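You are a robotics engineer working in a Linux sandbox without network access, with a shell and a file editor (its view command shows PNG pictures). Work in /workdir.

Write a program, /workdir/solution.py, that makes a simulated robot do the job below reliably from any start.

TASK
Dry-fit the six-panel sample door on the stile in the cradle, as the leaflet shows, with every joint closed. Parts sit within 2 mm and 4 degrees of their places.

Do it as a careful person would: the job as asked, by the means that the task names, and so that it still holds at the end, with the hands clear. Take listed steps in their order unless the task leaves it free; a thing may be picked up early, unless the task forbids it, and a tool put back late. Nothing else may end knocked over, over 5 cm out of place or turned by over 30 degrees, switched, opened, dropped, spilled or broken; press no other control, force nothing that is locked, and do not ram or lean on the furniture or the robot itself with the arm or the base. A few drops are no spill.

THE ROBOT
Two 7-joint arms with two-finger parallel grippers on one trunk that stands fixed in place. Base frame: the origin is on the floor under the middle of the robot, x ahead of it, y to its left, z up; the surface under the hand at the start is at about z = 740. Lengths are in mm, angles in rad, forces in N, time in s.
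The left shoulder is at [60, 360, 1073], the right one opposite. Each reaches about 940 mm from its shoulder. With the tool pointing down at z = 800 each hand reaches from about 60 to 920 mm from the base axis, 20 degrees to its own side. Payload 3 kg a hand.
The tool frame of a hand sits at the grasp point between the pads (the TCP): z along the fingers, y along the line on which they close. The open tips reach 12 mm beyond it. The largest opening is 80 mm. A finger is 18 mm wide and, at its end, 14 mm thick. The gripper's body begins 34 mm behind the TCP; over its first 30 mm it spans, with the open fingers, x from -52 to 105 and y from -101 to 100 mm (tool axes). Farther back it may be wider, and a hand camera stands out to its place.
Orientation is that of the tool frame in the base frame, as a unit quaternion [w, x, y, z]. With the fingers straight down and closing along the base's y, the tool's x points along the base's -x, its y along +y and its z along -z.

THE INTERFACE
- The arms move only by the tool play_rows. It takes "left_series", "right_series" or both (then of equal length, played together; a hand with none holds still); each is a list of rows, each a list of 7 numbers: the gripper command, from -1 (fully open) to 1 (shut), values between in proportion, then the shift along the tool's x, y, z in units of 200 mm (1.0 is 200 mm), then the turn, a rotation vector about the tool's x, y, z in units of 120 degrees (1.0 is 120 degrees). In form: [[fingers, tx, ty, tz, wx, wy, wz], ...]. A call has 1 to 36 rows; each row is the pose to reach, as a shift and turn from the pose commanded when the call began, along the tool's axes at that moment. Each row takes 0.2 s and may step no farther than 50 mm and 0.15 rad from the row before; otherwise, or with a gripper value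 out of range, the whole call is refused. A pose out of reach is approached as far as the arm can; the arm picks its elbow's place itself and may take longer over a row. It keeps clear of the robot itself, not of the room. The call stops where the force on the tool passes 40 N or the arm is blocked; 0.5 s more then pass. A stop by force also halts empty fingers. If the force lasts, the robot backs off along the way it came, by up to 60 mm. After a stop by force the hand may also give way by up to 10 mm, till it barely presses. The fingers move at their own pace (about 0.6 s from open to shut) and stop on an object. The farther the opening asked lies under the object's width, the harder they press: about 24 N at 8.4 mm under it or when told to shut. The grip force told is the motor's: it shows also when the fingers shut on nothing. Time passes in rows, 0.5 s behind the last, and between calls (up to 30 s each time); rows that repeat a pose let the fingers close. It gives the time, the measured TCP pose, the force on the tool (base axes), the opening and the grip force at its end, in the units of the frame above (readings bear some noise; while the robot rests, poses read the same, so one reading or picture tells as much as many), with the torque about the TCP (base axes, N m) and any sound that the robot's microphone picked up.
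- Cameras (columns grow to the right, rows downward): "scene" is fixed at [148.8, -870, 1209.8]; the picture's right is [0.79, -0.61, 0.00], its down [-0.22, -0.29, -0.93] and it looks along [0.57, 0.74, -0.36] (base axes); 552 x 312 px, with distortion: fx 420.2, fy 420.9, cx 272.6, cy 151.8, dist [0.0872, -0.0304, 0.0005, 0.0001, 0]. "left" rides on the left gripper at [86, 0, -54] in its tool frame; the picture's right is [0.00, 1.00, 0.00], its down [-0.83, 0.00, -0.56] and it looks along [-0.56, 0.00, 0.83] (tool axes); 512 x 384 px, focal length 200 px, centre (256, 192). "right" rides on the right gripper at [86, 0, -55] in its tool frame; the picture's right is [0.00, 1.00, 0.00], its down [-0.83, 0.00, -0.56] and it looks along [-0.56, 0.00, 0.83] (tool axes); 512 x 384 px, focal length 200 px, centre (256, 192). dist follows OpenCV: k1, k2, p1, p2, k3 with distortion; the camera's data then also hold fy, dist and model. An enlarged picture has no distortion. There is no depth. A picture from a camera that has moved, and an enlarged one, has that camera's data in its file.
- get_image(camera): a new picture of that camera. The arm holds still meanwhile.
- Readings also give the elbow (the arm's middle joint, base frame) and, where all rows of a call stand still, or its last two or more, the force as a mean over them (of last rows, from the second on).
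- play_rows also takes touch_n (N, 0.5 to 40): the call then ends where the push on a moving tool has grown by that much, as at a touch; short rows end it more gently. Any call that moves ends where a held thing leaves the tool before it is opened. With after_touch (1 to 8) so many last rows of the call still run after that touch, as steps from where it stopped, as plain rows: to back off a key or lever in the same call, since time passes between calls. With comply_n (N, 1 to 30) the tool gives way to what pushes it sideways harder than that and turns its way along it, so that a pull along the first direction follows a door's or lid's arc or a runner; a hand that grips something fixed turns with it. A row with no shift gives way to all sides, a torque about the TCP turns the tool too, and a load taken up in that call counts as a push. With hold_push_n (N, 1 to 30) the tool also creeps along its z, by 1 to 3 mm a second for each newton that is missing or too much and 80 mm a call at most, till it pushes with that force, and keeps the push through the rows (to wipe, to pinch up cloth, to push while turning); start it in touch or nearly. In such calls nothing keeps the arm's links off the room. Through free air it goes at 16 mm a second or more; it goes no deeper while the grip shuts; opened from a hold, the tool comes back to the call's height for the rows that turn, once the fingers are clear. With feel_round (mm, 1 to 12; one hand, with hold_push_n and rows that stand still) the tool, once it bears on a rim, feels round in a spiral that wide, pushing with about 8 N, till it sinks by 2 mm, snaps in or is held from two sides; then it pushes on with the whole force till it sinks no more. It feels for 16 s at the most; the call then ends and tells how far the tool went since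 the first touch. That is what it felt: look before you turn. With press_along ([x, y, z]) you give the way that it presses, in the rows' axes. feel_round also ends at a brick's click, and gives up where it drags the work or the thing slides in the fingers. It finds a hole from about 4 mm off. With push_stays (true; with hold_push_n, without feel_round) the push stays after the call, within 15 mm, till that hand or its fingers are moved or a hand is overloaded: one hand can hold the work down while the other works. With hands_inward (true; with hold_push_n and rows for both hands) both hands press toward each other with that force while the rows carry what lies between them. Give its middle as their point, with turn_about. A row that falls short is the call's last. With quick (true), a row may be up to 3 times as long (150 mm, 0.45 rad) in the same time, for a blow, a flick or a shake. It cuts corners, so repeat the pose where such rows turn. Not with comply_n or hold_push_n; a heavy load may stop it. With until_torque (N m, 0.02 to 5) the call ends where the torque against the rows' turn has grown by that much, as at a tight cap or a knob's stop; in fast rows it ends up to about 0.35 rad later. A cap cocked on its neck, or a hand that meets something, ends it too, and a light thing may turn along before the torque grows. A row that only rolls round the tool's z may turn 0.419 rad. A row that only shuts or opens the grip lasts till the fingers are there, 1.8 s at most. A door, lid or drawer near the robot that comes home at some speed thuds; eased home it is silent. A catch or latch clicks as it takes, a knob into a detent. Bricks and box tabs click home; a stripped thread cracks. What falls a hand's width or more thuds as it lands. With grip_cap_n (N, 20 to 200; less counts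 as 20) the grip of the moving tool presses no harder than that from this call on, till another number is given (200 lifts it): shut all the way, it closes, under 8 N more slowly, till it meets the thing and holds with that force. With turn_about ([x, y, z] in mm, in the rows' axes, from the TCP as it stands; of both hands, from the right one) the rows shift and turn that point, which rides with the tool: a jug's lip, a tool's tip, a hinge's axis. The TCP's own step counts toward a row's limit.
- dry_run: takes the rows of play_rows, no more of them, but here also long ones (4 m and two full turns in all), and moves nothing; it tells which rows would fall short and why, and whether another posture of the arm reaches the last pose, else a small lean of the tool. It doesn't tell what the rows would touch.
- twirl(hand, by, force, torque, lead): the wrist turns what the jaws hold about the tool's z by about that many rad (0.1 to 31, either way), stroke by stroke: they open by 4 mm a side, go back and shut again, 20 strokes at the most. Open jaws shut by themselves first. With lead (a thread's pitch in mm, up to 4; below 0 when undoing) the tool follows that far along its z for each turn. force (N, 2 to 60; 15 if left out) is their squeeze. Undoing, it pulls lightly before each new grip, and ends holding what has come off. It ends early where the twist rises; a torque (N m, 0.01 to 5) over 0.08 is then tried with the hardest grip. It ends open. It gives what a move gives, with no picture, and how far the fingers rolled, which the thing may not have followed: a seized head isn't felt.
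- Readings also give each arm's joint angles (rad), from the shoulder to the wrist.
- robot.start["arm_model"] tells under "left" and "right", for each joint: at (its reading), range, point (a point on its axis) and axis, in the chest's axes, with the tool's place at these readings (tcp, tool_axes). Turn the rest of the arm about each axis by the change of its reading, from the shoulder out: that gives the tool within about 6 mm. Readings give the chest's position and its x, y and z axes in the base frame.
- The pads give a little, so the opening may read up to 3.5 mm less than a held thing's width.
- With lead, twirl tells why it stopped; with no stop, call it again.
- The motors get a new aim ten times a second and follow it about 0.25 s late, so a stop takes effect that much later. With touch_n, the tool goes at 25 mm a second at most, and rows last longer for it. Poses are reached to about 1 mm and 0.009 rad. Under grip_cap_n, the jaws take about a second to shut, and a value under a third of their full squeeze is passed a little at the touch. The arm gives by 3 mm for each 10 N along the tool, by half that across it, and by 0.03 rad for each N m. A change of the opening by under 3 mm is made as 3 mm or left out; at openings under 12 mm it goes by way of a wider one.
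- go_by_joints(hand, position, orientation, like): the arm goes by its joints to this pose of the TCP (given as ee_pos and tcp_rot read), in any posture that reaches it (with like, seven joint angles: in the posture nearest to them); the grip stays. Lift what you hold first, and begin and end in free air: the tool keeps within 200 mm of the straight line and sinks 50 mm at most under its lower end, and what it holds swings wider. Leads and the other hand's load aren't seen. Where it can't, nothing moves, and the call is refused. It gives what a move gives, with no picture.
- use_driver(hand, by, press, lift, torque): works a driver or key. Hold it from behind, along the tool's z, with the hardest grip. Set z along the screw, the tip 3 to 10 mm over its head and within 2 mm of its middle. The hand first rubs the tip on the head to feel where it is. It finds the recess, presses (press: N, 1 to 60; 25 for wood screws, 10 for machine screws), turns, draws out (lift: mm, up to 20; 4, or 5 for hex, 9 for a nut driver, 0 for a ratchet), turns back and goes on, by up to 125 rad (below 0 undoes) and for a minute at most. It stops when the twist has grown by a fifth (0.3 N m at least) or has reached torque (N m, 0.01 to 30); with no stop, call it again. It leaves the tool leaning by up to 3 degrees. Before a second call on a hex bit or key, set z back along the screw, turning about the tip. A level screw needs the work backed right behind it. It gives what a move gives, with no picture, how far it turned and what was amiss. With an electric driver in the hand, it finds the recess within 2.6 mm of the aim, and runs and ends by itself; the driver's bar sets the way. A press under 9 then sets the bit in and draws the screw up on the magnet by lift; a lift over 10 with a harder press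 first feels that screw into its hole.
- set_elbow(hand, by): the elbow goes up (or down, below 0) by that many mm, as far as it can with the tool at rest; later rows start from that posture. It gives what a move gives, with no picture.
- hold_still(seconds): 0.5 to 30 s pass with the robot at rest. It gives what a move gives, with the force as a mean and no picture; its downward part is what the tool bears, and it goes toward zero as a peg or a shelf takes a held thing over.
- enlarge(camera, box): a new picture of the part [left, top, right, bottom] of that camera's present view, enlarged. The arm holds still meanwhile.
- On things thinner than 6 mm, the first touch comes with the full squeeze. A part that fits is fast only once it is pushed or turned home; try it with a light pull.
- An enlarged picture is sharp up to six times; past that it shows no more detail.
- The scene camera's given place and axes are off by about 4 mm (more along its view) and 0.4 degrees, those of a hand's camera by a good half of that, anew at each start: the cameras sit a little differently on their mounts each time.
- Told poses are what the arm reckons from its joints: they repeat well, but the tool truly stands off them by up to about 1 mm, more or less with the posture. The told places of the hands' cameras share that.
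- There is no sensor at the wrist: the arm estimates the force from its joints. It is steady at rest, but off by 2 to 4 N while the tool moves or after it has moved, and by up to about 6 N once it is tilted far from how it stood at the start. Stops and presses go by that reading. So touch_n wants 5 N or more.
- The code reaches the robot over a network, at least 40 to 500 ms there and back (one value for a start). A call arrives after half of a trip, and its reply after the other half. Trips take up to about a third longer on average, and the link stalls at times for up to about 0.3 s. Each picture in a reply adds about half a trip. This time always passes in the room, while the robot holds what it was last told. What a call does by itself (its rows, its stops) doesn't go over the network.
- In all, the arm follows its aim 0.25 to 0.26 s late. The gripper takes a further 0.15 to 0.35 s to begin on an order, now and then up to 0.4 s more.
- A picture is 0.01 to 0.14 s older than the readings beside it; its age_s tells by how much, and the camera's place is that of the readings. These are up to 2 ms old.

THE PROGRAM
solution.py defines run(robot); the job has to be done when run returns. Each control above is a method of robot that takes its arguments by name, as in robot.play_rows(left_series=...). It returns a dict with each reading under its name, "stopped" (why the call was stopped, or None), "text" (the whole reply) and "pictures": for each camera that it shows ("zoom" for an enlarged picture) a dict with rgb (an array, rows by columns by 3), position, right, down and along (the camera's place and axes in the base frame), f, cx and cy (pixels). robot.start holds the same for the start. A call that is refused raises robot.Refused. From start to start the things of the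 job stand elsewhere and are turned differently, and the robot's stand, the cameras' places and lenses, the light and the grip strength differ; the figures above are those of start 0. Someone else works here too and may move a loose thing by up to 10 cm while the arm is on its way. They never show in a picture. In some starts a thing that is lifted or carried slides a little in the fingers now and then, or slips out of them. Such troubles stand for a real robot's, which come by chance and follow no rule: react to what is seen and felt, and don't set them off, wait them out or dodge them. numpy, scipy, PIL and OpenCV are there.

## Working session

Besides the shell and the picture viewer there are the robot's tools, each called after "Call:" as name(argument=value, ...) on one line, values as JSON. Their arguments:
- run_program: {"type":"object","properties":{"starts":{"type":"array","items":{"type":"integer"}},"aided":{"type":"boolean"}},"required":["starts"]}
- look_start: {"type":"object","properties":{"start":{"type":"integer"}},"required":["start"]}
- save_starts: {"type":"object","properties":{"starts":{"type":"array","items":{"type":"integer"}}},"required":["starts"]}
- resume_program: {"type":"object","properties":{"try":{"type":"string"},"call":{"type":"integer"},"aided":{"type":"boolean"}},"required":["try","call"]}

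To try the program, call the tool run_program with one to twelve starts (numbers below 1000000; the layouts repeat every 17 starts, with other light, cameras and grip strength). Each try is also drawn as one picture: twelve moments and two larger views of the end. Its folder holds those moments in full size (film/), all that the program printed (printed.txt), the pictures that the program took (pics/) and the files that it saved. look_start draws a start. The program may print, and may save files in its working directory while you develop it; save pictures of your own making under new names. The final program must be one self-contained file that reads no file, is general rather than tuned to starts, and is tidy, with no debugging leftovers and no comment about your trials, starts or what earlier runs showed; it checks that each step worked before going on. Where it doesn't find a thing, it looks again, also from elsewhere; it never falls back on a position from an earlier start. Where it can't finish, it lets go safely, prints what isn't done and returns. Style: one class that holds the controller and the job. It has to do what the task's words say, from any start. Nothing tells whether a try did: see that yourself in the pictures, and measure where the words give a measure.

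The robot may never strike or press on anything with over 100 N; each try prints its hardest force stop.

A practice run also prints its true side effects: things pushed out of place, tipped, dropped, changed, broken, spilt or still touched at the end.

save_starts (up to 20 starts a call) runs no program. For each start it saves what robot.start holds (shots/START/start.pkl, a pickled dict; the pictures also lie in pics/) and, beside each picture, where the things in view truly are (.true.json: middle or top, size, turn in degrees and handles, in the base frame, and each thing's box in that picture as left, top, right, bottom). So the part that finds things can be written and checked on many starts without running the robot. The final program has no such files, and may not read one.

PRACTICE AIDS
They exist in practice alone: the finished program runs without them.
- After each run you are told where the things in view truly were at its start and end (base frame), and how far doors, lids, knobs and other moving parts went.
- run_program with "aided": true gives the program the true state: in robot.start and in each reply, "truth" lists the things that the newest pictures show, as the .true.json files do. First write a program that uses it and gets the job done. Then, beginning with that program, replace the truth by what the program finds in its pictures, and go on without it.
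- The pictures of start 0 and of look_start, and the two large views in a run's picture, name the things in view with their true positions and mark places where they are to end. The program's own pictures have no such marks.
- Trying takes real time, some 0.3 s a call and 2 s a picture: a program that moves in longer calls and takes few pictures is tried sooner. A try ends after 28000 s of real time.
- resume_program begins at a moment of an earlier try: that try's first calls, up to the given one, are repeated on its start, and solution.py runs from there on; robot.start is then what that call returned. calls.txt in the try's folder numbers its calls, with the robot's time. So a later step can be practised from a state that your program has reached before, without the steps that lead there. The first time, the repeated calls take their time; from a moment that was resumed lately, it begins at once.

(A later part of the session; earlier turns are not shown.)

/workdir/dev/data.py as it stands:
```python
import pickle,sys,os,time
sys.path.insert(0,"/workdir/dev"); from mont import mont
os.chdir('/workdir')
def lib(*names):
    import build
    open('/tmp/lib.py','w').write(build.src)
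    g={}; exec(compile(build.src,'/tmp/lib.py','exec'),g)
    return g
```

```bash
cd /workdir/dev; cat p9_act.py
```

```text
    # ------------------------------------------------------------ handling

    def close_on(self, hand, thing, grasp):
        """Goes in from the drawn-back pose and shuts the fingers on the part."""
        tool = thing.pose @ grasp.meet
        self.glide(hand, tool @ shift(z=-BACK), step=8)
        if self.move(hand, tool, step=4, touch_n=10):
            self.settle(hand, tool, 0.4)
            self.set_fingers(hand, 0)
            if -4.5 < self.gap(hand) - grasp.width < 2.5:
                thing.gripped = float(grasp.width)
                self.held[hand] = thing, inv(grasp.tool)
                return
        self.set_fingers(hand, max(grasp.opening, min(self.gap(hand) + PLAY, 80)))
        self.move(hand, tool @ shift(z=-BACK), step=8)
        raise Mishap(f"the {hand} hand got no hold of the {thing.kind}", thing.pose[:3, 3])

    def let_go(self, hand):
        thing, _ = self.held.pop(hand)
        self.set_fingers(hand, min(thing.gripped + PLAY, 80))
        self.move(hand, self.aim[hand] @ shift(z=-15), step=3)
        self.glide(hand, self.aim[hand] @ shift(z=15 - BACK), step=10)

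    def measure_hold(self, hand, pictures, landmarks=()):
        """Measures how the part sits in the fingers; tells whether that is still much as it was."""
        thing, grip = self.held[hand]
        self.track(thing, pictures, self.tool(hand) @ shift(z=PAD), landmarks)
        return np.less(apart(grip, self.held[hand][1]), 4).all()

    def check_hold(self, hand):
        """Like measure_hold, by the hand's own camera, and only if the part looks out of place."""
        pictures = [self.picture(hand)]
        return evidence(self.held[hand][0], self.things, pictures)[1] > 0.7 or self.measure_hold(hand, pictures)

    def sight(self, hand, thing):
        """Makes sure, from close by, that a part lies where it was last seen; gives the small move to where it is."""
        before = thing.pose
        self.track(thing, [self.picture(hand)], lying(thing), far=False)
        if np.greater(apart(before, thing.pose), 5).any():
            raise Mishap(f"the {thing.kind} has been moved", thing.pose[:3, 3])
        return thing.pose @ inv(before)

    def pick_up(self, hand, thing, grasp):
        self.park(OTHER[hand])
        self.set_fingers(hand, grasp.opening)
        self.travel(hand, grasp.q[0])
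        self.sight(hand, thing)
        self.fumbles = 0
        if clearance(solid_of([thing]), solid_of(t for t in self.loose() if t is not thing)) < 3:
            self.stirred.append(thing.pose[:3, 3])
        self.close_on(hand, thing, grasp)
        self.glide(hand, shift(z=20) @ self.aim[hand], step=4)
        self.glide(hand, shift(z=RISE - 20) @ self.aim[hand], step=10)
        self.check_hold(hand)

    def hand_over(self, giver, thing, plan):
        taker = OTHER[giver]
        self.park(taker)
        self.travel(giver, plan.postures[0])
        self.set_fingers(taker, plan.taker.width + PLAY)
        self.travel(taker, plan.postures[1])
        if self.measure_hold(giver, [self.picture(giver), self.picture(taker)]):
            self.close_on(taker, thing, Record(meet=plan.taker.tool, tool=plan.taker.tool, width=plan.taker.width,
                                               opening=self.opening[taker]))
            self.let_go(giver)
            self.park(giver)
            self.check_hold(taker)

    def lay_down(self, hand, thing, spot=None):
        """Lowers the held part till it touches the table: on spot or on a free spot."""
        grasp = self.grasp_held(hand)
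        if not (spot := spot or self.resting(hand, thing, grasp)):
            raise Mishap(f"no room to lay the {thing.kind} down")
        over = shift(z=RISE) @ spot.pose @ grasp.tool
        q, cost = self.reach(hand, np.array([[over, spot.pose @ grasp.tool]]), self.room())
        self.park(OTHER[hand])
        self.travel(hand, q[0, 0] if np.isfinite(cost[0]) else spot.q[2])
        self.move(hand, shift(z=-RISE - 2) @ over, step=4, touch_n=8)
        self.let_go(hand)
        self.behind = None
        self.track(thing, [self.picture(hand)], lying(thing), far=False)

    def rub(self, hand, by, force, **options):
        """Moves the fingertips level while they press down."""
        self.move(hand, frame(p=by) @ self.aim[hand], hold_push_n=force, press_along=(-self.aim[hand][2, :3]).tolist(), **options)

    def drag(self, thing, way):
        hand = way.hand
        self.park(OTHER[hand])
        self.set_fingers(hand, way.opening)
        self.travel(hand, way.posture)
        tips = self.sight(hand, thing) @ way.tips
        self.glide(hand, shift(z=8) @ tips, step=8)
        self.move(hand, shift(z=-8) @ tips, step=2, touch_n=5)
        for leg in np.diff(way.corners, axis=0):
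            for _ in range(count := int(np.ceil(length(leg) / 120))):
                self.rub(hand, leg / count, 7, step=4)
        thing.pose = frame(p=(self.tool(hand) - tips)[:3, 3] * (1, 1, 0)) @ thing.pose
        self.move(hand, shift(z=45) @ self.aim[hand], step=6)
        self.aim[hand] = self.tool(hand)
        self.stirred.append(thing.pose[:3, 3])

    def joint_views(self, thing, spot, bearing=0, avoid=()):
        """Pictures from the front, by a free hand, of a part that stands at spot; of both ends if it is long."""
        targets = [spot + offset * self.door[:3, 0] for offset in ((-130, 130) if thing.kind == "stile" else (0,))]
        return [picture for target in targets for picture in self.view_towards(
            target, bearing, 20, 190, target + block(3, min(thing.shape.high[0], 60), 15), avoid=avoid)]

    def insert(self, hand, thing, place, fitting):
        """Lines the held part up over its place, lowers it in and lets go; leaves off if it slides in the fingers."""
        flip = min(thing.shape.flips, key=lambda f: apart(self.seat(place) @ f, fitting.pose)[1])
        swept, gates = [self.limb(hand, q) for q in fitting.q], [place.entry + 5] + [place.entry - 16] * (place.entry > 20)

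        def tool_at(height, nudge=(0, 0)):
            return shift(z=height) @ self.seat(place) @ shift(*nudge) @ flip @ inv(self.held[hand][1])

        def height():
            return self.tool(hand)[2, 3] - tool_at(0)[2, 3]

        def line_up(gate, nudge):
            spot = self.seat(place)[:3, 3] + (gate + thing.shape.low[2] + 8) * UP
            self.settle(hand, tool_at(gate))
            for _ in range(3):
                pictures = self.joint_views(thing, spot, avoid=swept) + [self.picture(hand)]
                if not self.measure_hold(hand, pictures, list(self.fitted.values())):
                    return False
                off = apply(tool_at(gate) @ self.held[hand][1], thing.shape.corners) - apply(thing.pose, thing.shape.corners)
                self.settle(hand, tool_at(gate, nudge), 0.15)
                if length(off).max() < 2:
                    break
            return True

        def lower(nudge):
            """Tells whether the part went in; None if the grasp no longer serves."""
            for gate in gates:
                if not line_up(gate, nudge):
                    return None
                fits = self.fittings(hand, pick_from(self.grasp_held(hand), None), place, self.room(), [flip])
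                if not len(fits.cost):
                    return None
                release = fits.pose[0, 2, 3] - self.seat(place)[2, 3]
                goal = gates[-1] if gate != gates[-1] else release - 2 * (release < 1)
                self.move(hand, shift(z=goal - gate) @ self.aim[hand], step=2, touch_n=9)
                if height() > max(goal, place.releases[-1]) + 2.5:
                    return False
            return True

        self.park(OTHER[hand])
        self.travel(hand, fitting.q[2])
        if not self.check_hold(hand):
            return
        self.glide(hand, tool_at(gates[0] + 6), step=6)
        for nudge in ((0, 0), (0, 0), (0, 0.8), (0, -0.8), (0.8, 0), (-0.8, 0)):
            outcome, reached = lower(nudge), height()
            if outcome:
                self.let_go(hand)
                return self.seat_home(place, thing, reached)
            self.move(hand, shift(z=gates[0] + (20 if outcome is None else 6) - reached) @ self.aim[hand], step=5)
            if outcome is None:
                return
        raise Mishap(f"the {thing.kind} does not go in")

    def seat_home(self, place, thing, highest):
        """Looks whether a part has gone all the way in, and presses it down if not."""
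        allowed = 1.2
        for bearing in (0, -25, 25, 0, -25, 25):
            thing.pose, pivot = self.seat(place), self.door @ shift(*place.seat[:3, 3])
            pictures = self.joint_views(thing, pivot[:3, 3] + (thing.shape.low[2] + 20) * UP, bearing)
            moves = slides(pivot, (0,), np.arange(5, highest + 10, 5), (0, -4, 4))
            if self.observe(thing, pictures, pivot, moves, list(self.fitted.values())) > SURE:
                error = to_twist(inv(self.door @ shift(*place.seat[:3, 3])) @ thing.pose @ frame(place.seat[:3, :3].T))
                lopsided = error[4] * thing.shape.high[0]
                if error[2] + abs(lopsided) > allowed:
                    self.press(thing, -np.clip(lopsided / 2, -0.7, 0.7), error[2] + abs(lopsided))
                    allowed = 2
                elif length(error[:2]) < 3:
                    thing.pose = level(thing.pose) if place is BASE else self.seat(place)
                    self.fitted[place], self.impasses = thing, 0
                    return
        raise Mishap(f"the {thing.kind} is not in its place", thing.pose[:3, 3])

    def press(self, thing, side, depth):
        """Presses a part down by depth with the shut fingertips, at that share of the way to its end."""
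        top = apply(frame(self.door[:3, :3], thing.pose[:3, 3]), thing.shape.high * (side, 0, 1))
        tips = fingertip_poses(top, self.door[:3, 0], (0, -25, 25, -45, 45, -65, 65, -85, 85), (0, -20, 20, -40, 40))
        paths = np.stack([shift(z=15) @ tips @ shift(z=-30), shift(z=8) @ tips, shift(z=-depth) @ tips], 1)
        paths = paths[clearance(solid(paths, hand_boxes(0)), self.room(thing), 4).min(1) > 2]
        hand, q, best = self.handier(paths, self.room(thing))
        if hand:
            start, over, home = paths[best]
            self.park(OTHER[hand])
            self.set_fingers(hand, 0)
            self.travel(hand, q[0])
            self.glide(hand, over, step=8)
            self.move(hand, shift(z=-7) @ home, step=2, touch_n=15)
            if BASE not in self.fitted:   # an end that rides on the cradle's stop has to slip off it
                self.rub(hand, -6 * side * self.door[:3, 0], 10, step=0.5, rest=8)
            self.move(hand, over, start, step=8)

    # ------------------------------------------------------------ the job

    def open_places(self):
        """The empty places of the first step that isn't done."""
        return next((places for step in STEPS if (places := [p for p in step if p not in self.fitted])), [])

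    def due(self):
        """The open places with the parts that may go there; the stile that lies groove down is kept for the top."""
        pairs = [(place, t) for place in self.open_places() for t in self.things
                 if t.kind == place.kind and t not in self.fitted.values()]
        return pairs if BASE in self.fitted else sorted(pairs, key=lambda pair: -pair[1].pose[2, 2])[:1]

    def height_over(self, place, thing):
        """How high a part stands over its seat if it is on its way in, else None."""
        for flip in thing.shape.flips:
            error = to_twist(inv(self.seat(place) @ flip) @ thing.pose)
            height = thing.pose[2, 3] - self.seat(place)[2, 3]
            if length(error[:2]) < 5 and length(error[3:]) < 0.15 and -3 < height < place.entry:
                return height
        return None

    def ways_to_lift(self, thing, around):
        """A few hands and grasps that can lift a part; the squarest and cheapest come first."""
        for lean in LEANS:
            ways = []
            for hand, picks in self.pickings(thing, around, lean).items():
                choice = [pick_from(picks, np.argsort(picks.cost)[:1]), best_few(picks, 3, self.random)]
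                ways += [(hand, pick_from(few, k)) for few in choice for k in range(len(few.cost))]
            yield from sorted(ways, key=lambda way: way[1].cost)

    def handy(self, thing, around, pose=None):
        """Whether a part can be lifted with ease."""
        return any(sum((p.cost < 6).sum() for p in self.pickings(thing, around, lean, pose).values()) > 2 for lean in LEANS[:2])

    def in_the_way(self):
        """The parts that have to be brought forward before the rails go in."""
        if self.behind is None:
            around = join(self.room(*self.loose()), self.ghost())
            self.behind = [t for t in self.loose() if len(self.fitted) <= 2 and not t.kind.endswith("panel") and (
                clearance(solid_of([t]), self.ghost()) < 5 or not self.handy(t, around))]
        return [t for t in self.behind if t in self.loose()]

    def set_aside(self, thing, shun=NOTHING):
        """Moves a part to where it is easy to lift, or out of the shunned space; tells whether there was a way."""
        around = self.room(thing)
        if thing.shifts > 5:
            return False
        for hand, grasp in self.ways_to_lift(thing, around):
            if (spot := self.resting(hand, thing, grasp, shun)) and spot.cost < 25:
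                thing.shifts += 1
                self.pick_up(hand, thing, grasp)
                self.lay_down(hand, thing, spot)
                return True
        if len(shun):
            way = self.dragging(thing, lambda pose: clearance(solid(pose, thing.shape.boxes), shun, 40) > 30)
        else:
            way = not self.handy(thing, around) and self.dragging(thing, functools.partial(self.handy, thing, around))
        if way:
            thing.shifts += 1
            self.drag(thing, way)
        return bool(way)

    def unblock(self, thing):
        """Sets aside a neighbour that keeps a part from being lifted or slid out; tells whether there was a way."""
        others = [t for t in self.loose() if t is not thing and not t.kind.endswith("panel")]
        if self.handy(thing, self.room(thing)):
            return False
        around = self.room(thing, *others)
        lifted = join(*solid(frame(p=np.outer((0, 15, 40), UP)) @ thing.pose, thing.shape.boxes))
        needs = [join(lifted, solid(thing.pose @ meet, hand_boxes(opening, BACK)))
                 for lean in LEANS for picks in self.pickings(thing, around, lean).values()
                 for few in [best_few(picks, 12, self.random)] for meet, opening in zip(few.meet, few.opening)]
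        if not self.handy(thing, around) and (
                way := self.dragging(thing, functools.partial(self.handy, thing, around), others)):
            needs.append(join(*solid(frame(p=waypoints(way.corners)) @ thing.pose, thing.shape.boxes)))
        blocked = [([t for t in others if clearance(solid_of([t]), need) < 8], need) for need in needs]
        return any(self.set_aside(t, need) for blockers, need in sorted(blocked, key=lambda b: len(b[0]))[:4] for t in blockers)

    def carry_on(self, hand, thing):
        """Takes the part in the hand one stage nearer to its place, or lays it down if there is no way."""
        for place in [place for place, part in self.due() if part is thing] * 3 * (self.fumbles < 3):
            if plan := self.plan(thing, place, {hand: pick_from(self.grasp_held(hand), None)}):
                return self.insert(hand, thing, place, plan.fitting) if plan.fitting else self.hand_over(hand, thing, plan)
        self.lay_down(hand, thing)

    def fetch(self, pairs):
        """Picks up the part that gets to its place most easily; tells whether there was one."""
        for lean in LEANS:
            plans = [(thing, plan) for place, thing in pairs
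                     if (plan := self.plan(thing, place, self.pickings(thing, self.room(thing), lean)))]
            if plans:
                thing, plan = min(plans, key=lambda p: p[1].cost)
                self.pick_up(plan.hand, thing, plan.grasp)
                return True
        return False

    def advance(self):
        """Does the next thing that needs doing; tells whether there was a way."""
        for hand in HANDS:
            self.back_off(hand)
        if CRADLE not in self.fitted:
            return self.take_stock()
        for hand, (thing, _) in list(self.held.items()):
            self.carry_on(hand, thing)
            return True
        while self.stirred:
            self.survey(self.stirred.pop())
        for thing in self.loose():
            if thing.kind in ("stile", "bottom rail", "frieze rail", "top rail") and not thing.examined:
                self.examine(thing)
        self.sort_rails()
        for place, thing in self.due():
            if (height := self.height_over(place, thing)) is not None and thing.shifts < 6:
                thing.shifts += 3
                self.seat_home(place, thing, height)
                return True
        self.tolerance = np.inf
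        behind, due = self.in_the_way(), self.due()
        last = [(place, thing) for place, thing in due if behind == [thing]]
        for parts, pairs in ((sorted(behind, key=lambda t: t in [t for _, t in due]), last), ([t for _, t in due], due)):
            for self.tolerance in (6, 6, 9, np.inf):
                if self.fetch(pairs) or any(map(self.set_aside, parts)) or any(map(self.unblock, parts)):
                    return True
        self.impasses += 1
        if self.impasses <= 2:
            self.survey()
        return self.impasses <= 2

    def take_stock(self):
        """The first look round: the things, the table and the stile that may already lie in the cradle."""
        self.survey()
        if "cradle" in self.lacking():
            return False
        self.table = np.median([apply(t.pose, t.shape.corners)[:, 2].min() for t in self.things if not t.kind.endswith("panel")])
        borne = np.concatenate([apply(t.pose, t.shape.corners if t.kind in FIXTURES else np.zeros((1, 3))) for t in self.things])
        cradle = self.fitted[CRADLE] = next(t for t in self.things if t.kind == "cradle")
        x, y = cradle.pose[:2, 3]
        half = abs(borne[:, 1] - y).max() - 40
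        self.floor_space = np.array([(borne[:, 0].min(), y - half), (x, y + half)])
        cradle.pose = level(cradle.pose @ turn(2, 180 * (cradle.pose[0, 1] < 0)))
        for stile in (t for t in self.things if t.kind == "stile" and length(t.pose[:3, 3] - cradle.pose[:3, 3]) < 6):
            self.examine(stile)
            if stile.pose[2, 2] > 0.99:
                stile.pose, self.fitted[BASE] = level(stile.pose), stile
        return True

    def note(self, mishap):
        print(f"Trouble: {mishap}.")
        self.fumbles += 1
        if mishap.spot is not None:
            self.stirred.append(mishap.spot)

    def finish(self):
        """Lays down what is still held, clears the hands and says what isn't done."""
        for hand in HANDS * 2:
            try:
                self.back_off(hand)
                if hand in self.held:
                    self.lay_down(hand, self.held[hand][0])
                self.park(hand)
            except Mishap as mishap:
                self.note(mishap)
        undone = [place.kind for step in STEPS for place in step if place not in self.fitted]
        print(f"Not fitted: {', '.join(undone)}." if undone else "The door is fitted.")

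    def run(self):
        mishaps = 0
        for _ in range(150):
            try:
                if mishaps > 12 or not self.open_places() or not self.advance():
                    break
            except Mishap as mishap:
                self.note(mishap)
                mishaps += 1
        self.finish()


def run(robot):
    DoorFitter(robot).run()
```

```bash
cd /workdir; cat dev/lg.sh; cat dev/runmock.sh; ls runs | tail -30; grep -n -A12 "DRAG" runs/019_start63/log.txt | cut -c1-200 | head -90
```

```text
# lg.sh run : main events in one line each advance
grep -E "^(== |PICK_UP|HAND_OVER|INSERT|LAY_DOWN|DRAG|survey|MISHAP|END)|PRESS|SOUND|REFUSED|ERR\]|STOP|posture off" /workdir/runs/$1/log.txt | sed -E 's/^== call ([0-9]+).*/\n@\1/; s/^(PICK_UP|HAND_OVER|INSERT|LAY_DOWN|DRAG) (l|r)[a-z]+ ([A-Za-z]+).*/\1 \2 \3/; s/PICK_UP/pk/; s/HAND_OVER/ho/; s/INSERT/in/; s/LAY_DOWN/lay/; s/^ *#[0-9]+ play_rows.*touch_n.: ([0-9]+).*STOP.*/stop\1/; s/^ *#([0-9]+) REFUSED.*/refused/; s/^survey.*/survey/; s/^ *see ([A-Za-z]+).*ERR.*(ov[0-9]+).*/ERR \1 \2/; s/^ +//' | cut -c1-100 | tr '\n' ' ' | sed 's/  @/ | @/g'; echo
export OMP_NUM_THREADS=1; cd /workdir/dev
(timeout 560 python3 mock.py $1 $3 > /tmp/a.txt 2>&1 &  timeout 560 python3 mock.py $2 $3 > /tmp/b.txt 2>&1; wait); cat /tmp/a.txt /tmp/b.txt | sed "s/left=\['medium panel', 'long panel', 'short panel'\]/ok/; s/ h-2//g; s/\. */ /g" | cut -c1-${W:-600} | head -50
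010_start4
010_start6
010_start8
011_start31
012_start7
013_start7
014_start1
015_start0
015_start13
015_start15
016_start35
016_start36
016_start37
016_start38
016_start39
016_start40
016_start41
016_start42
016_start43
016_start44
016_start45
016_start46
017_start8
018_start56
018_start59
019_start51
019_start57
019_start63
019_start64
019_start66
24:DRAG left topR o20 [-0. 60.][-0. 60.] z[ 0.3 -0.1 -1. ]
25- see topR (877.3 354.4 754.6|8.0 24.9 -90.0) [true [877.0, 355.0, 756.0] y8.0 t90] d 1.2/0.4 cam 1.9 sh0.95 ov13 0s
26- #261 play_rows left {'touch_n': 5} F [0.0, 0.3, 5.5] [880.1 353.3 775.2] 
27- #262 play_rows left {'hold_push_n': 7} F [1.2, -0.4, 5.5] [880.5 413.9 775.1] 
28-== call 263 t=408 real=450 fitted=1
29-survey (array([877.59, 414.75, 754.63]),)
30-lacking [] panel holder[ 665 -205  753] rail holder[680 495 753] cradle[820 150 767] stile[821 150 767] stile[685 157 755] leaflet[1010 -270  878] bottomR[561 218 751] friezeR[605 327 750] lockR[80
31-EXAMINE topR
32- see topR (879.5 403.5 750.3|6.3 0.1 -89.9) [true [880.0, 404.0, 751.0] y6.0 t90] d 1.2/0.1 cam 1.5 0.9 sh0.96 ov14,15 0s
33-PICK_UP left topR ax0 at[ 0. -8. 17.] z[-0.  0. -1.] c4.7 lean10
34- see topR (879.9 403.6 749.6|6.3 -0.1 -90.1) [true [880.0, 404.0, 751.0] y6.0 t90] d 0.9/0.3 cam 1.6 sh0.92 ov16 0s
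35- CLOSE_ON left topR
36-  #338 play_rows left {'touch_n': 10} F [0.1, 0.4, 2.2] [877.1 420.9 761.2] 
--
43:DRAG left longM o20 [  0. 300.][  0. 300.] z[ 0.5 -0.2 -0.8]
44- see longM (875.7 62.6 752.6|90.5 0.3 -179.9) [true [876.0, 63.0, 753.0] y90.0 t0] d 1.9/0.6 cam 1.7 sh0.98 ov19 0s
45- #374 play_rows left {'touch_n': 5} F [0.6, 0.8, 3.6] [875.6  62.6 781.2] STOP stopped in row 7 (left hand): the force on the tool changed by as much as was asked; the commanded pose now li
46- #375 play_rows left {'hold_push_n': 7} F [-0.5, -3.0, 7.3] [875.9 161.9 781.4] 
47- #376 play_rows left {'hold_push_n': 7} F [0.7, -2.7, 7.0] [876.3 261.9 781.4] 
48- #377 play_rows left {'hold_push_n': 7} F [1.1, 1.0, 7.4] [876.5 363.6 781.4] 
49-== call 378 t=610 real=656 fitted=1
50-survey (array([876.78, 363.37, 752.56]),)
51-lacking [] panel holder[ 665 -205  753] rail holder[681 495 754] cradle[820 150 767] stile[821 150 767] stile[685 157 756] leaflet[1010 -270  878] bottomR[560 218 751] friezeR[606 327 751] lockR[80
52:DRAG left shortM o20 [ -0. 300.][-40. 300.] z[ 0.6  0.1 -0.8]
53- see shortM (914.1 170.8 753.2|-77.9 0.0 -0.4) [true [914.0, 171.0, 753.0] y102.0 t0] d 1.0/0.8 cam 0.4 sh0.98 ov20 0s
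54- #439 play_rows left {'touch_n': 5} F [0.6, -0.7, 3.2] [911.8 170.1 777.7] STOP stopped in row 8 (left hand): the force on the tool changed by as much as was asked; the commanded pose now li
55- #440 play_rows left {'hold_push_n': 7} F [0.3, -1.6, 6.5] [910.8 270.2 778. ] 
56- #441 play_rows left {'hold_push_n': 7} F [5.2, -4.8, 6.1] [911.2 369.1 768. ] 
57- #442 play_rows left {'hold_push_n': 7} F [-0.1, 0.0, 3.4] [910.2 431.4 756. ] STOP stopped in row 18 (left hand): the force on the tool passed its limit at 40 N (the readings are from after the
58- #443 play_rows left {'hold_push_n': 7} F [5.8, 1.9, 14.1] [872.6 431.5 763.2] 
59-== call 444 t=721 real=758 fitted=1
60-survey (array([875.  , 432.15, 753.22]),)
61-lacking [] panel holder[ 665 -205  753] rail holder[681 495 754] cradle[820 150 767] stile[821 150 767] stile[685 157 755] leaflet[1010 -270  878] bottomR[560 218 750] friezeR[606 327 751] lockR[80
62:DRAG left longM o20 [0. 0.][20.  0.] z[ 0.3  0.1 -1. ]
63- see longM (874.9 367.8 755.8|-53.1 0.1 42.0) [true [875.0, 368.0, 756.0] y127.0 t43] d 1.0/0.1 cam 2.0 sh0.98 ov21 0s
64- #503 play_rows left {'touch_n': 5} F [0.4, 0.3, 1.7] [875.6 367.4 786.5] STOP stopped in row 9 (left hand): the force on the tool changed by as much as was asked; the commanded pose now li
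65- #504 play_rows left {'hold_push_n': 7} F [1.6, -0.5, 2.1] [895.7 367.5 780.3] 
66-== call 505 t=814 real=849 fitted=1
67-survey (array([895.05, 368.56, 755.83]),)
68-lacking [] panel holder[ 665 -205  753] rail holder[681 495 754] cradle[820 150 767] stile[821 150 767] stile[685 156 756] leaflet[1010 -270  878] bottomR[559 217 750] friezeR[606 327 751] lockR[80
69-PICK_UP left longM ax1 at[-16.   0.   5.] z[ 0.2 -0.2 -1. ] c3.8 lean0
70- see longM (878.8 366.6 751.8|131.9 0.2 0.0) [true [879.0, 368.0, 753.0] y132.0 t0] d 1.7/0.3 cam 1.6 sh0.98 ov22 0s
71- CLOSE_ON left longM
72-  #566 play_rows left {'touch_n': 10} F [-0.6, 0.9, 1.6] [888.1 356.1 760. ] 
73-LAY_DOWN left longM
74- #582 play_rows left {'touch_n': 8} F [-0.3, 1.4, 1.9] [565.9 404.7 761.2] STOP stopped in row 18 (left hand): the force on the tool changed by as much as was asked; the commanded pose now l
--
78:DRAG left shortM o20 [-20.  60.][-40. 120.] z[ 0.5  0.  -0.8]
79- see shortM (917.8 260.3 753.1|-86.7 -0.5 -179.8) [true [918.0, 260.0, 753.0] y93.0 t0] d 0.8/0.5 cam 0.9 sh0.95 ov24 0s
80- #603 play_rows left {'touch_n': 5} F [2.1, -0.2, 2.8] [918.9 261.1 779.7] STOP stopped in row 8 (left hand): the force on the tool changed by as much as was asked; the commanded pose now li
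81- #604 play_rows left {'hold_push_n': 7} F [1.1, -2.8, 5.9] [898.  320.7 778.8] 
82- #605 play_rows left {'hold_push_n': 7} F [1.9, -2.7, 7.0] [878.  379.9 778.7] 
83-== call 606 t=984 real=1031 fitted=1
84-survey (array([877.27, 379.82, 753.14]),)
85-lacking [] panel holder[ 665 -205  753] rail holder[681 494 754] cradle[820 150 767] stile[821 150 767] stile[685 156 756] leaflet[1010 -270  878] bottomR[561 217 751] friezeR[606 326 751] lockR[80
86:DRAG left shortM o20 [-0. 30.][-0. 30.] z[ 0.3 -0.1 -1. ]
87- see shortM (878.9 354.9 752.4|-86.1 0.1 0.5) [true [879.0, 355.0, 753.0] y94.0 t0] d 1.0/0.5 cam 1.5 sh0.99 ov25 0s
88- #665 play_rows left {'touch_n': 5} F [-0.9, -0.7, 3.4] [881.8 354.5 780.5] STOP stopped in row 6 (left hand): the force on the tool changed by as much as was asked; the commanded pose now li
89- #666 play_rows left {'hold_push_n': 7} F [0.2, -2.1, 5.9] [882.2 384.1 780.3] 
90-== call 667 t=1076 real=1129 fitted=1
91-survey (array([879.14, 385.29, 752.39]),)
92-lacking [] panel holder[ 665 -205  753] rail holder[681 495 754] cradle[820 150 767] stile[821 150 767] stile[685 156 756] leaflet[1010 -270  878] bottomR[561 217 751] friezeR[606 327 751] lockR[80
93:DRAG left shortM o20 [-0. 30.][-0. 30.] z[ 0.3  0.  -1. ]
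94- see shortM (878.2 366.7 752.2|93.5 0.4 179.5) [true [878.0, 367.0, 753.0] y94.0 t0] d 1.4/0.5 cam 1.4 sh0.96 ov26 0s
95- #727 play_rows left {'touch_n': 5} F [1.3, -1.0, 2.2] [881.6 367.8 778.7] STOP stopped in row 7 (left hand): the force on the tool changed by as much as was asked; the commanded pose now li
96- #728 play_rows left {'hold_push_n': 7} F [-0.6, -3.6, 7.7] [882.  396.9 777.8] 
97-== call 729 t=1173 real=1220 fitted=1
98-survey (array([878.83, 396.59, 752.16]),)
99-lacking [] panel holder[ 665 -205  753] rail holder[681 494 754] cradle[820 150 768] stile[821 150 767] stile[685 156 755] leaflet[1010 -270  878] bottomR[561 217 751] friezeR[606 327 751] lockR[80
100-PICK_UP left topR ax0 at[ 0. -4. 17.] z[ 0. -0. -1.] c0.8 lean0
101- see topR (652.6 670.3 750.8|78.4 0.3 -90.4) [true [653.0, 669.0, 751.0] y78.0 t90] d 1.9/0.3 cam 2.5 sh0.97 ov27 0s
102- CLOSE_ON left topR
103-  #789 play_rows left {'touch_n': 10} F [0.3, 1.0, 2.9] [635.2 674.5 758.4] 
104-== call 801 t=1276 real=1312 fitted=1
105-INSERT left topR ax0 at[ 0. -4. 17.] z[1. 0. 0.] c1.0 rel0
```

```bash
cd /workdir; bash dev/lg.sh 019_start51; grep -E "^DRAG|^PICK|^lacking" runs/019_start51/log.txt | cut -c1-700 | head -14; cat dev/mock.py
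```

```text
 @0 survey | @149 DRAG l bottomR | @251 survey pk r stile lay r stile stop8 | @356 survey DRAG l topR stop5 | @420 survey pk r topR lay r topR | @649 survey DRAG l lockR stop5 | @713 survey DRAG l bottomR stop5 | @788 survey DRAG l lockR stop5 | @867 survey DRAG r lockR stop5 | @938 survey DRAG l lockR stop5 | @1004 survey 
lacking [] rail holder[680 345 752] panel holder[ 742 -422  752] stile[712  -1 755] stile[820  -1 767] cradle[820  -1 767] leaflet[1066 -336  876] bottomR[887 171 756] longM[574 103 751] topR[635 212 750] longP[ 693 -349  777] lockR[770  89 763] medP[ 767 -368  778] shortM[620 -27 751] medM[ 602 -131  751] medP[ 716 -476  778] shortP[ 642 -458  778] longP[ 790 -495  778] friezeR[743  43 754] shortP[ 842 -386  778]
DRAG left bottomR o20 [  0. 150.][-40. 150.] z[ 0.4 -0.1 -0.9]
lacking [] rail holder[680 345 752] panel holder[ 742 -422  752] stile[713   1 755] stile[820   0 767] cradle[820  -1 767] leaflet[1066 -336  876] longM[575 106 752] friezeR[635 213 749] longP[ 693 -349  777] lockR[770  91 763] medP[ 767 -368  778] shortM[619 -28 749] medM[ 602 -131  751] medP[ 716 -476  778] shortP[ 642 -458  778] longP[ 790 -495  778] topR[744  45 754] shortP[ 842 -386  778] bottomR[876 279 751]
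PICK_UP right stile ax1 at[60.  0.  0.] z[ 0.  0. -1.] c1.3 lean0
lacking [] rail holder[682 343 752] panel holder[ 740 -424  752] stile[683 -25 755] stile[820   0 767] cradle[820  -1 767] leaflet[1066 -336  876] longM[575 103 752] friezeR[637 211 750] lockR[770  87 763] medP[ 766 -368  777] shortM[620 -27 753] medM[ 602 -131  752] medP[ 714 -475  778] shortP[ 640 -456  778] longP[ 789 -496  777] topR[744  41 754] shortP[ 840 -386  778] bottomR[878 276 749] longP[ 692 -349  778]
DRAG left topR o20 [ -0. -60.][ -0. -60.] z[ 0.  0. -1.]
lacking [] rail holder[681 346 753] panel holder[ 741 -422  752] stile[684 -24 755] stile[820   0 767] cradle[820  -1 767] leaflet[1066 -336  876] longM[575 104 752] friezeR[636 213 750] lockR[770  90 763] shortM[621 -26 752] medM[ 602 -131  752] shortP[ 641 -457  777] bottomR[876 279 751] longP[ 692 -350  777] topR[745  22 755] medP[ 715 -477  777] shortP[ 841 -387  778] longP[ 789 -495  777] medP[ 767 -368  778]
PICK_UP right topR ax1 at[ 8.  0. 35.] z[-0.   0.3 -1. ] c1.1 lean0
lacking [] rail holder[682 343 753] panel holder[ 739 -423  753] stile[684 -24 755] stile[820   0 767] cradle[820  -1 767] leaflet[1066 -336  876] longM[575 103 752] friezeR[637 211 751] lockR[770  88 763] shortM[620 -27 753] medM[ 602 -131  752] shortP[ 640 -456  778] bottomR[877 275 750] longP[ 691 -347  779] topR[ 606 -234  755] medP[ 714 -475  779] shortP[ 839 -386  778] longP[ 788 -492  779] medP[ 766 -367  779]
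DRAG left lockR o20 [0. 0.][-20.   0.] z[ 0.  0. -1.]
lacking [] rail holder[681 345 753] panel holder[ 742 -423  752] stile[684 -24 755] stile[820   0 767] cradle[820  -1 767] leaflet[1066 -336  876] longM[575 104 753] friezeR[636 213 750] shortM[621 -25 752] medM[ 602 -130  752] shortP[ 640 -456  778] bottomR[877 276 750] longP[ 693 -352  777] topR[ 606 -236  753] medP[ 718 -471  778] longP[ 792 -490  778] medP[ 767 -371  777] lockR[755  89 750] shortP[ 842 -384  778]
DRAG left bottomR o20 [ 0. 60.][-20.  60.] z[ 0.3 -0.1 -1. ]
lacking [] rail holder[681 345 753] panel holder[ 742 -423  752] stile[685 -23 754] stile[820   0 767] cradle[820  -1 767] leaflet[1066 -336  876] longM[577 107 752] friezeR[636 213 750] shortM[623 -22 752] medM[ 602 -130  752] shortP[ 640 -456  778] longP[ 693 -352  777] topR[ 606 -236  753] medP[ 718 -471  778] longP[ 792 -490  778] medP[ 767 -371  777] lockR[755  89 751] shortP[ 842 -384  778] bottomR[865 317 751]
DRAG left lockR o20 [-10.  30.][-20.  60.] z[ 0.  0. -1.]
from util import *
def world(L):
    T=truthof(L); W=[make_thing(k,P) for k,P in pickle.load(open(f'data/W{L}.pkl','rb'))]
    out=[t for t in fromtruth(T) if t.kind!='cradle']
    for w in W:
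        if w.kind=='cradle':
            w.pose=frame(rot(2,-np.pi/2),np.r_[(w.pose[:2,3]/10).round()*10,768]); out.append(w)
        elif w.kind=='leaflet': out.append(w)
        elif sum(t.kind==w.kind for t in out)<STOCK[w.kind] and not any(length(t.pose[:3,3]-w.pose[:3,3])<8 and t.kind==w.kind for t in out):
            t=min(T,key=lambda t:length(w.pose[:3,3]-t['centre']))
            if length(w.pose[:3,3]-t['centre'])<5: w.pose[:3,3]=t['centre']
            out.append(w)
    if not any(t.kind=='leaflet' for t in out): out.append(make_thing('leaflet',shift(1040,-420,876)@turn(2,-90)))
    return out
class R0:
    start={}
    for h in HANDS:
        q=DoorFitter.PARKED; T=link_poses(h,q)[2]; x,y,z,w=Rotation.from_matrix(T[:3,:3]).as_quat()
        start.update({f'{h}_tcp_rot':[w,x,y,z],f'{h}_ee_pos':T[:3,3],f'{h}_joint angles':q,f'{h}_finger_gap':80})
def gd(g,pose): return f"ax{abs(g.tool[:3,1]).argmax()} at{(g.tool[:3,3]+PAD*g.tool[:3,2]).round()} z{(pose@g.tool)[:3,2].round(1)}"

class Robot(R0):
    class Refused(Exception): pass
class Mock(DoorFitter):
    def __init__(s,L): super().__init__(Robot); s.L=L; s.log=[]; s.legs=0
    def put(s,h,q):
        T=link_poses(h,q)[2]; x,y,z,w=Rotation.from_matrix(T[:3,:3]).as_quat()
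        s.readings.update({f'{h}_tcp_rot':[w,x,y,z],f'{h}_ee_pos':T[:3,3],f'{h}_joint angles':q})
        for hand,(t,g) in s.held.items(): t.pose=s.tool(hand)@g
    def force(s,h,T):
        x,y,z,w=Rotation.from_matrix(T[:3,:3]).as_quat(); s.readings.update({f'{h}_tcp_rot':[w,x,y,z],f'{h}_ee_pos':T[:3,3]})
        for hand,(t,g) in s.held.items(): t.pose=s.tool(hand)@g
    def call(s,name,**a):
        if name=='go_by_joints': s.put(a['hand'],np.array(a['like'])); s.legs+=1
        return {'stopped':None}
    def move(s,h,*poses,**k):
        for T in poses:
            q,c=postures(h,T); d=np.where(np.isfinite(c),length(q-s.joints(h)),np.inf)
            if np.isinf(d.min()): s.log.append('!unreach'); s.put(h,s.joints(h)); s.aim[h]=T; s.force(h,T); continue
            s.put(h,q[d.argmin()]); s.aim[h]=T
        return True
    def set_fingers(s,h,o):
        s.opening[h]=o; s.readings[f'{h}_finger_gap']=o or s.next_width
    next_width=0
    def close_on(s,h,t,g): s.next_width=g.width; super().close_on(h,t,g); s.next_width=0
    def picture(s,h): return 1
    def track(s,*a,**k): pass
    def check_hold(s,h): return True
    def examine(s,t): t.examined=True
    def sort_rails(s): pass
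    def survey(s,spot=None):
        if not s.things: s.things=world(s.L)
        else: s.log.append('S' if spot is None else '')
        s.behind=None
    def seat_home(s,place,t,h=0):
        t.pose=s.seat(place); v=s.joint_views(t,t.pose[:3,3]); s.log.append(f'h{h:.0f}'+('' if v else '!noview'))
        if PRESS:
            n=s.legs; s.press(t,0,3)
            if n==s.legs: s.log.append('!nopress')
        s.fitted[place]=t
    def advance(s):
        s.steps=getattr(s,'steps',0)+1
        if s.steps>60 or len(s.fitted)>STOPAT: return False
        return super().advance()
    def nm(s,t): return t.kind.replace(' muntin','M').replace(' rail','R').replace(' panel','P').replace('medium','med')
    def pick_up(s,h,t,g): s.log.append(f"| {s.nm(t)} {h[0]}{abs(g.tool[:3,1]).argmax()}c{g.cost:.0f}"+(f" lean{apart(g.meet,g.tool)[1]:.0f}" if apart(g.meet,g.tool)[1]>1 else '')); super().pick_up(h,t,g)
    def hand_over(s,*a): s.log.append('pass'); super().hand_over(*a)
    def lay_down(s,h,t,*a): super().lay_down(h,t,*a); t.pose=shift(z=2)@t.pose; s.log.append(f'aside{t.pose[:2,3].round()}')
    def drag(s,t,w): s.log.append(f'| drag {s.nm(t)} {w.hand[0]}{w.opening} {w.corners[1][:2].round()}{w.corners[-1][:2].round()}'); super().drag(t,w); t.pose=laid_flat(t,740)
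    def insert(s,h,t,p,f): s.log.append(f'in{abs(f.tool[:3,1]).argmax()}'); super().insert(h,t,p,f)
    def note(s,m): s.log.append('!'+str(m)); s.stirred+=[m.spot] if m.spot is not None else []
    def finish(s): pass
STOPAT=int(os.environ.get('STOPAT',99))
PRESS=False
if __name__=='__main__':
    PRESS=len(sys.argv)>2
    for L in map(int,sys.argv[1].split(',')):
        t=time.time(); m=Mock(L)
        try: m.run()
        except Exception as e: import traceback; traceback.print_exc(limit=-2)
        print(f'L{L} {time.time()-t:.0f}s legs{m.legs} left={[p.kind for p in m.open_places()]}',' '.join(m.log)[:900],flush=True)
```

```bash
cd /workdir/dev; cat t14.py | head -40; cat util.py | head -40; ls ../runs/019*/st/circle* ../runs/018*/st/circle* | wc -l; nproc; free -m
```

```text
from mock import *
import glob
def loadpack(f):
    d=pickle.load(open(f,'rb')); P=unpack(d['V']); th=[make_thing(k,T) for k,T in d['things']]
    return d,P,th
def tru(d,t):
    c=[v for v in d['truth'] if v['name'].split()[-1]==t.kind.split()[-1]]
    return min(c,key=lambda v:length(t.pose[:3,3]-v['centre']))
if __name__=='__main__':
  rng=np.random.default_rng(0)
  for n in map(int,sys.argv[2].split(',')):
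    out=[]
    for rep in range(4):
        d,P,th=loadpack(f'runs/{sys.argv[1]}/st/o{n}.pkl'); t=th[d['free'][0]]
        m=Mock(8); m.things=th
        cr=next(x for x in th if x.kind=='cradle'); base=min((x for x in th if x.kind=='stile'),key=lambda x:length(x.pose[:3,3]-cr.pose[:3,3]))
        m.fitted={CRADLE:cr,BASE:base}
        for p in [p for s in STEPS[1:] for p in s]:
            for x in th:
                if x is not t and x.kind==p.kind and length(x.pose[:3,3]-(base.pose@p.seat)[:3,3])<5: m.fitted[p]=x; x.pose=base.pose@p.seat
        v=tru(d,t); own=P[-1]
        held=length(own.tool[:3,3]-t.pose[:3,3])<45 and v['centre'][2]>860
        if held:
            x,y,z,w=Rotation.from_matrix(own.tool[:3,:3]).as_quat(); m.readings.update({f'{own.hand}_tcp_rot':[w,x,y,z],f'{own.hand}_ee_pos':own.tool[:3,3]})
            piv=own.tool@shift(z=PAD)
        else: piv=frame(base.pose[:3,:3],t.pose[:3,3])
        if rep: t.pose=slides(piv,[rng.normal(0,3)],[rng.normal(0,3)],[rng.normal(0,3)])[0]@t.pose
        if held: m.held[own.hand]=t,inv(own.tool)@t.pose
        t0=time.time(); sh=DoorFitter.observe(m,t,P,piv,slides(piv,(0,-8,8),(0,-8,8),(0,-8,8)),list(m.fitted.values()))
        e=apply(inv(m.door),t.pose[:3,3])-apply(inv(shift(820,150,768)@turn(2,-90)),np.array(v['centre']))
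        out.append(f"{e.round(1)} {np.degrees(np.arcsin(t.pose[2,0])):4.1f} {evidence(t,th,P)[1]:.2f} {time.time()-t0:.1f}s")
        if rep==0: mont([draw(p,th) for p in P],f'pics/o{n}.png',2)
    print(n,t.kind,len(P),v['tilt'],' | '.join(out))
from data import *
G=lib(); globals().update(G)
def stitch(wide,tiles):
    out=np.zeros((768,1024,3),np.float32)
    for t,(u,v) in zip(tiles,((0,0),(256,0),(0,192),(256,192))):
        a=cv2.resize(t['rgb'],(256,192),interpolation=cv2.INTER_AREA).astype(np.float32).reshape(-1,3); b=wide['rgb'][v:v+192,u:u+256].reshape(-1,3).astype(np.float32)
        ok=(a.max(1)<240)&(b.max(1)<240)
        out[2*v:2*v+384,2*u:2*u+512]=t['rgb']*(b[ok].sum(0)/a[ok].sum(0))
    return out
def campose(w): return frame(Rotation.from_matrix(np.stack([w['right'],w['down'],w['along']],1)).as_matrix(),w['position'])
def load(f):
    P=[];T={}
    for v in pickle.load(open(f,'rb')):
        w=v['pics'][0]; C=campose(v['pics'][2])
        hb=hand_boxes(80)
        p=make_picture(stitch(w,v['pics'][1:5]),C,v['pics'][1]['f'],(512,384),[(v['tool'],hb[:7])]); p.hand=v['hand']; p.tool=v['tool']; p.told=C; p.raw=v; p.drift=max(apart(C,campose(x))[0] for x in v['pics'][1:])
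        P.append(p)
        for t in v['truth']: T[t['name'],tuple(t['centre'])]=t
    return P,list(T.values())
def rgbof(p): return np.clip(np.exp(p.tone/TONES)-40,0,255).astype(np.uint8)
def draw(p,things,sc=1,colors=None):
    im=rgbof(p)
    if sc!=1: im=cv2.resize(im,None,fx=sc,fy=sc,interpolation=cv2.INTER_CUBIC)
    for t in things:
        i=seen_samples(p,t,things)
        if not len(i): continue
        s,o,scale,_=edge_offsets(p,t,i,.7); ok=(s>.015)&(abs(o)<np.maximum(1,.7*scale))
        d=t.shape.along[i]*t.shape.span[i,None]*.25
        a=(project(p,apply(t.pose,t.shape.at[i]-d))[0]+.5)*sc-.5; b=(project(p,apply(t.pose,t.shape.at[i]+d))[0]+.5)*sc-.5
        for x,y,k in zip(a,b,ok): cv2.line(im,tuple((x*16).astype(int).tolist()),tuple((y*16).astype(int).tolist()),(0,90,255) if k else (255,0,0),1,cv2.LINE_AA,4)
    return im
def kindof(n): return n.replace('door ','').replace('raised ','')
def fromtruth(T):
    out=[]
    for t in T:
        if t['tilt'] in (0,180) and 'door rail' not in t['name'] and t['name']!='leaflet':
            out.append(make_thing(kindof(t['name']),shift(*t['centre'])@turn(2,t['yaw'])@turn(0,t['tilt'])))
            if t['name']=='door stile' and t['centre'][2]==768: out.append(make_thing('cradle',out[-1].pose))
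    return out
def pp(T): return ' '.join(f'{v:7.2f}' for v in np.r_[T[:3,3],Rotation.from_matrix(T[:3,:3]).as_euler('ZYX',degrees=True)])
24
2
               total        used        free      shared  buff/cache   available
Mem:            3984         325        3420          13         486        3659
Swap:              0           0           0ls: cannot access '../runs/018*/st/circle*': No such file or directory
```

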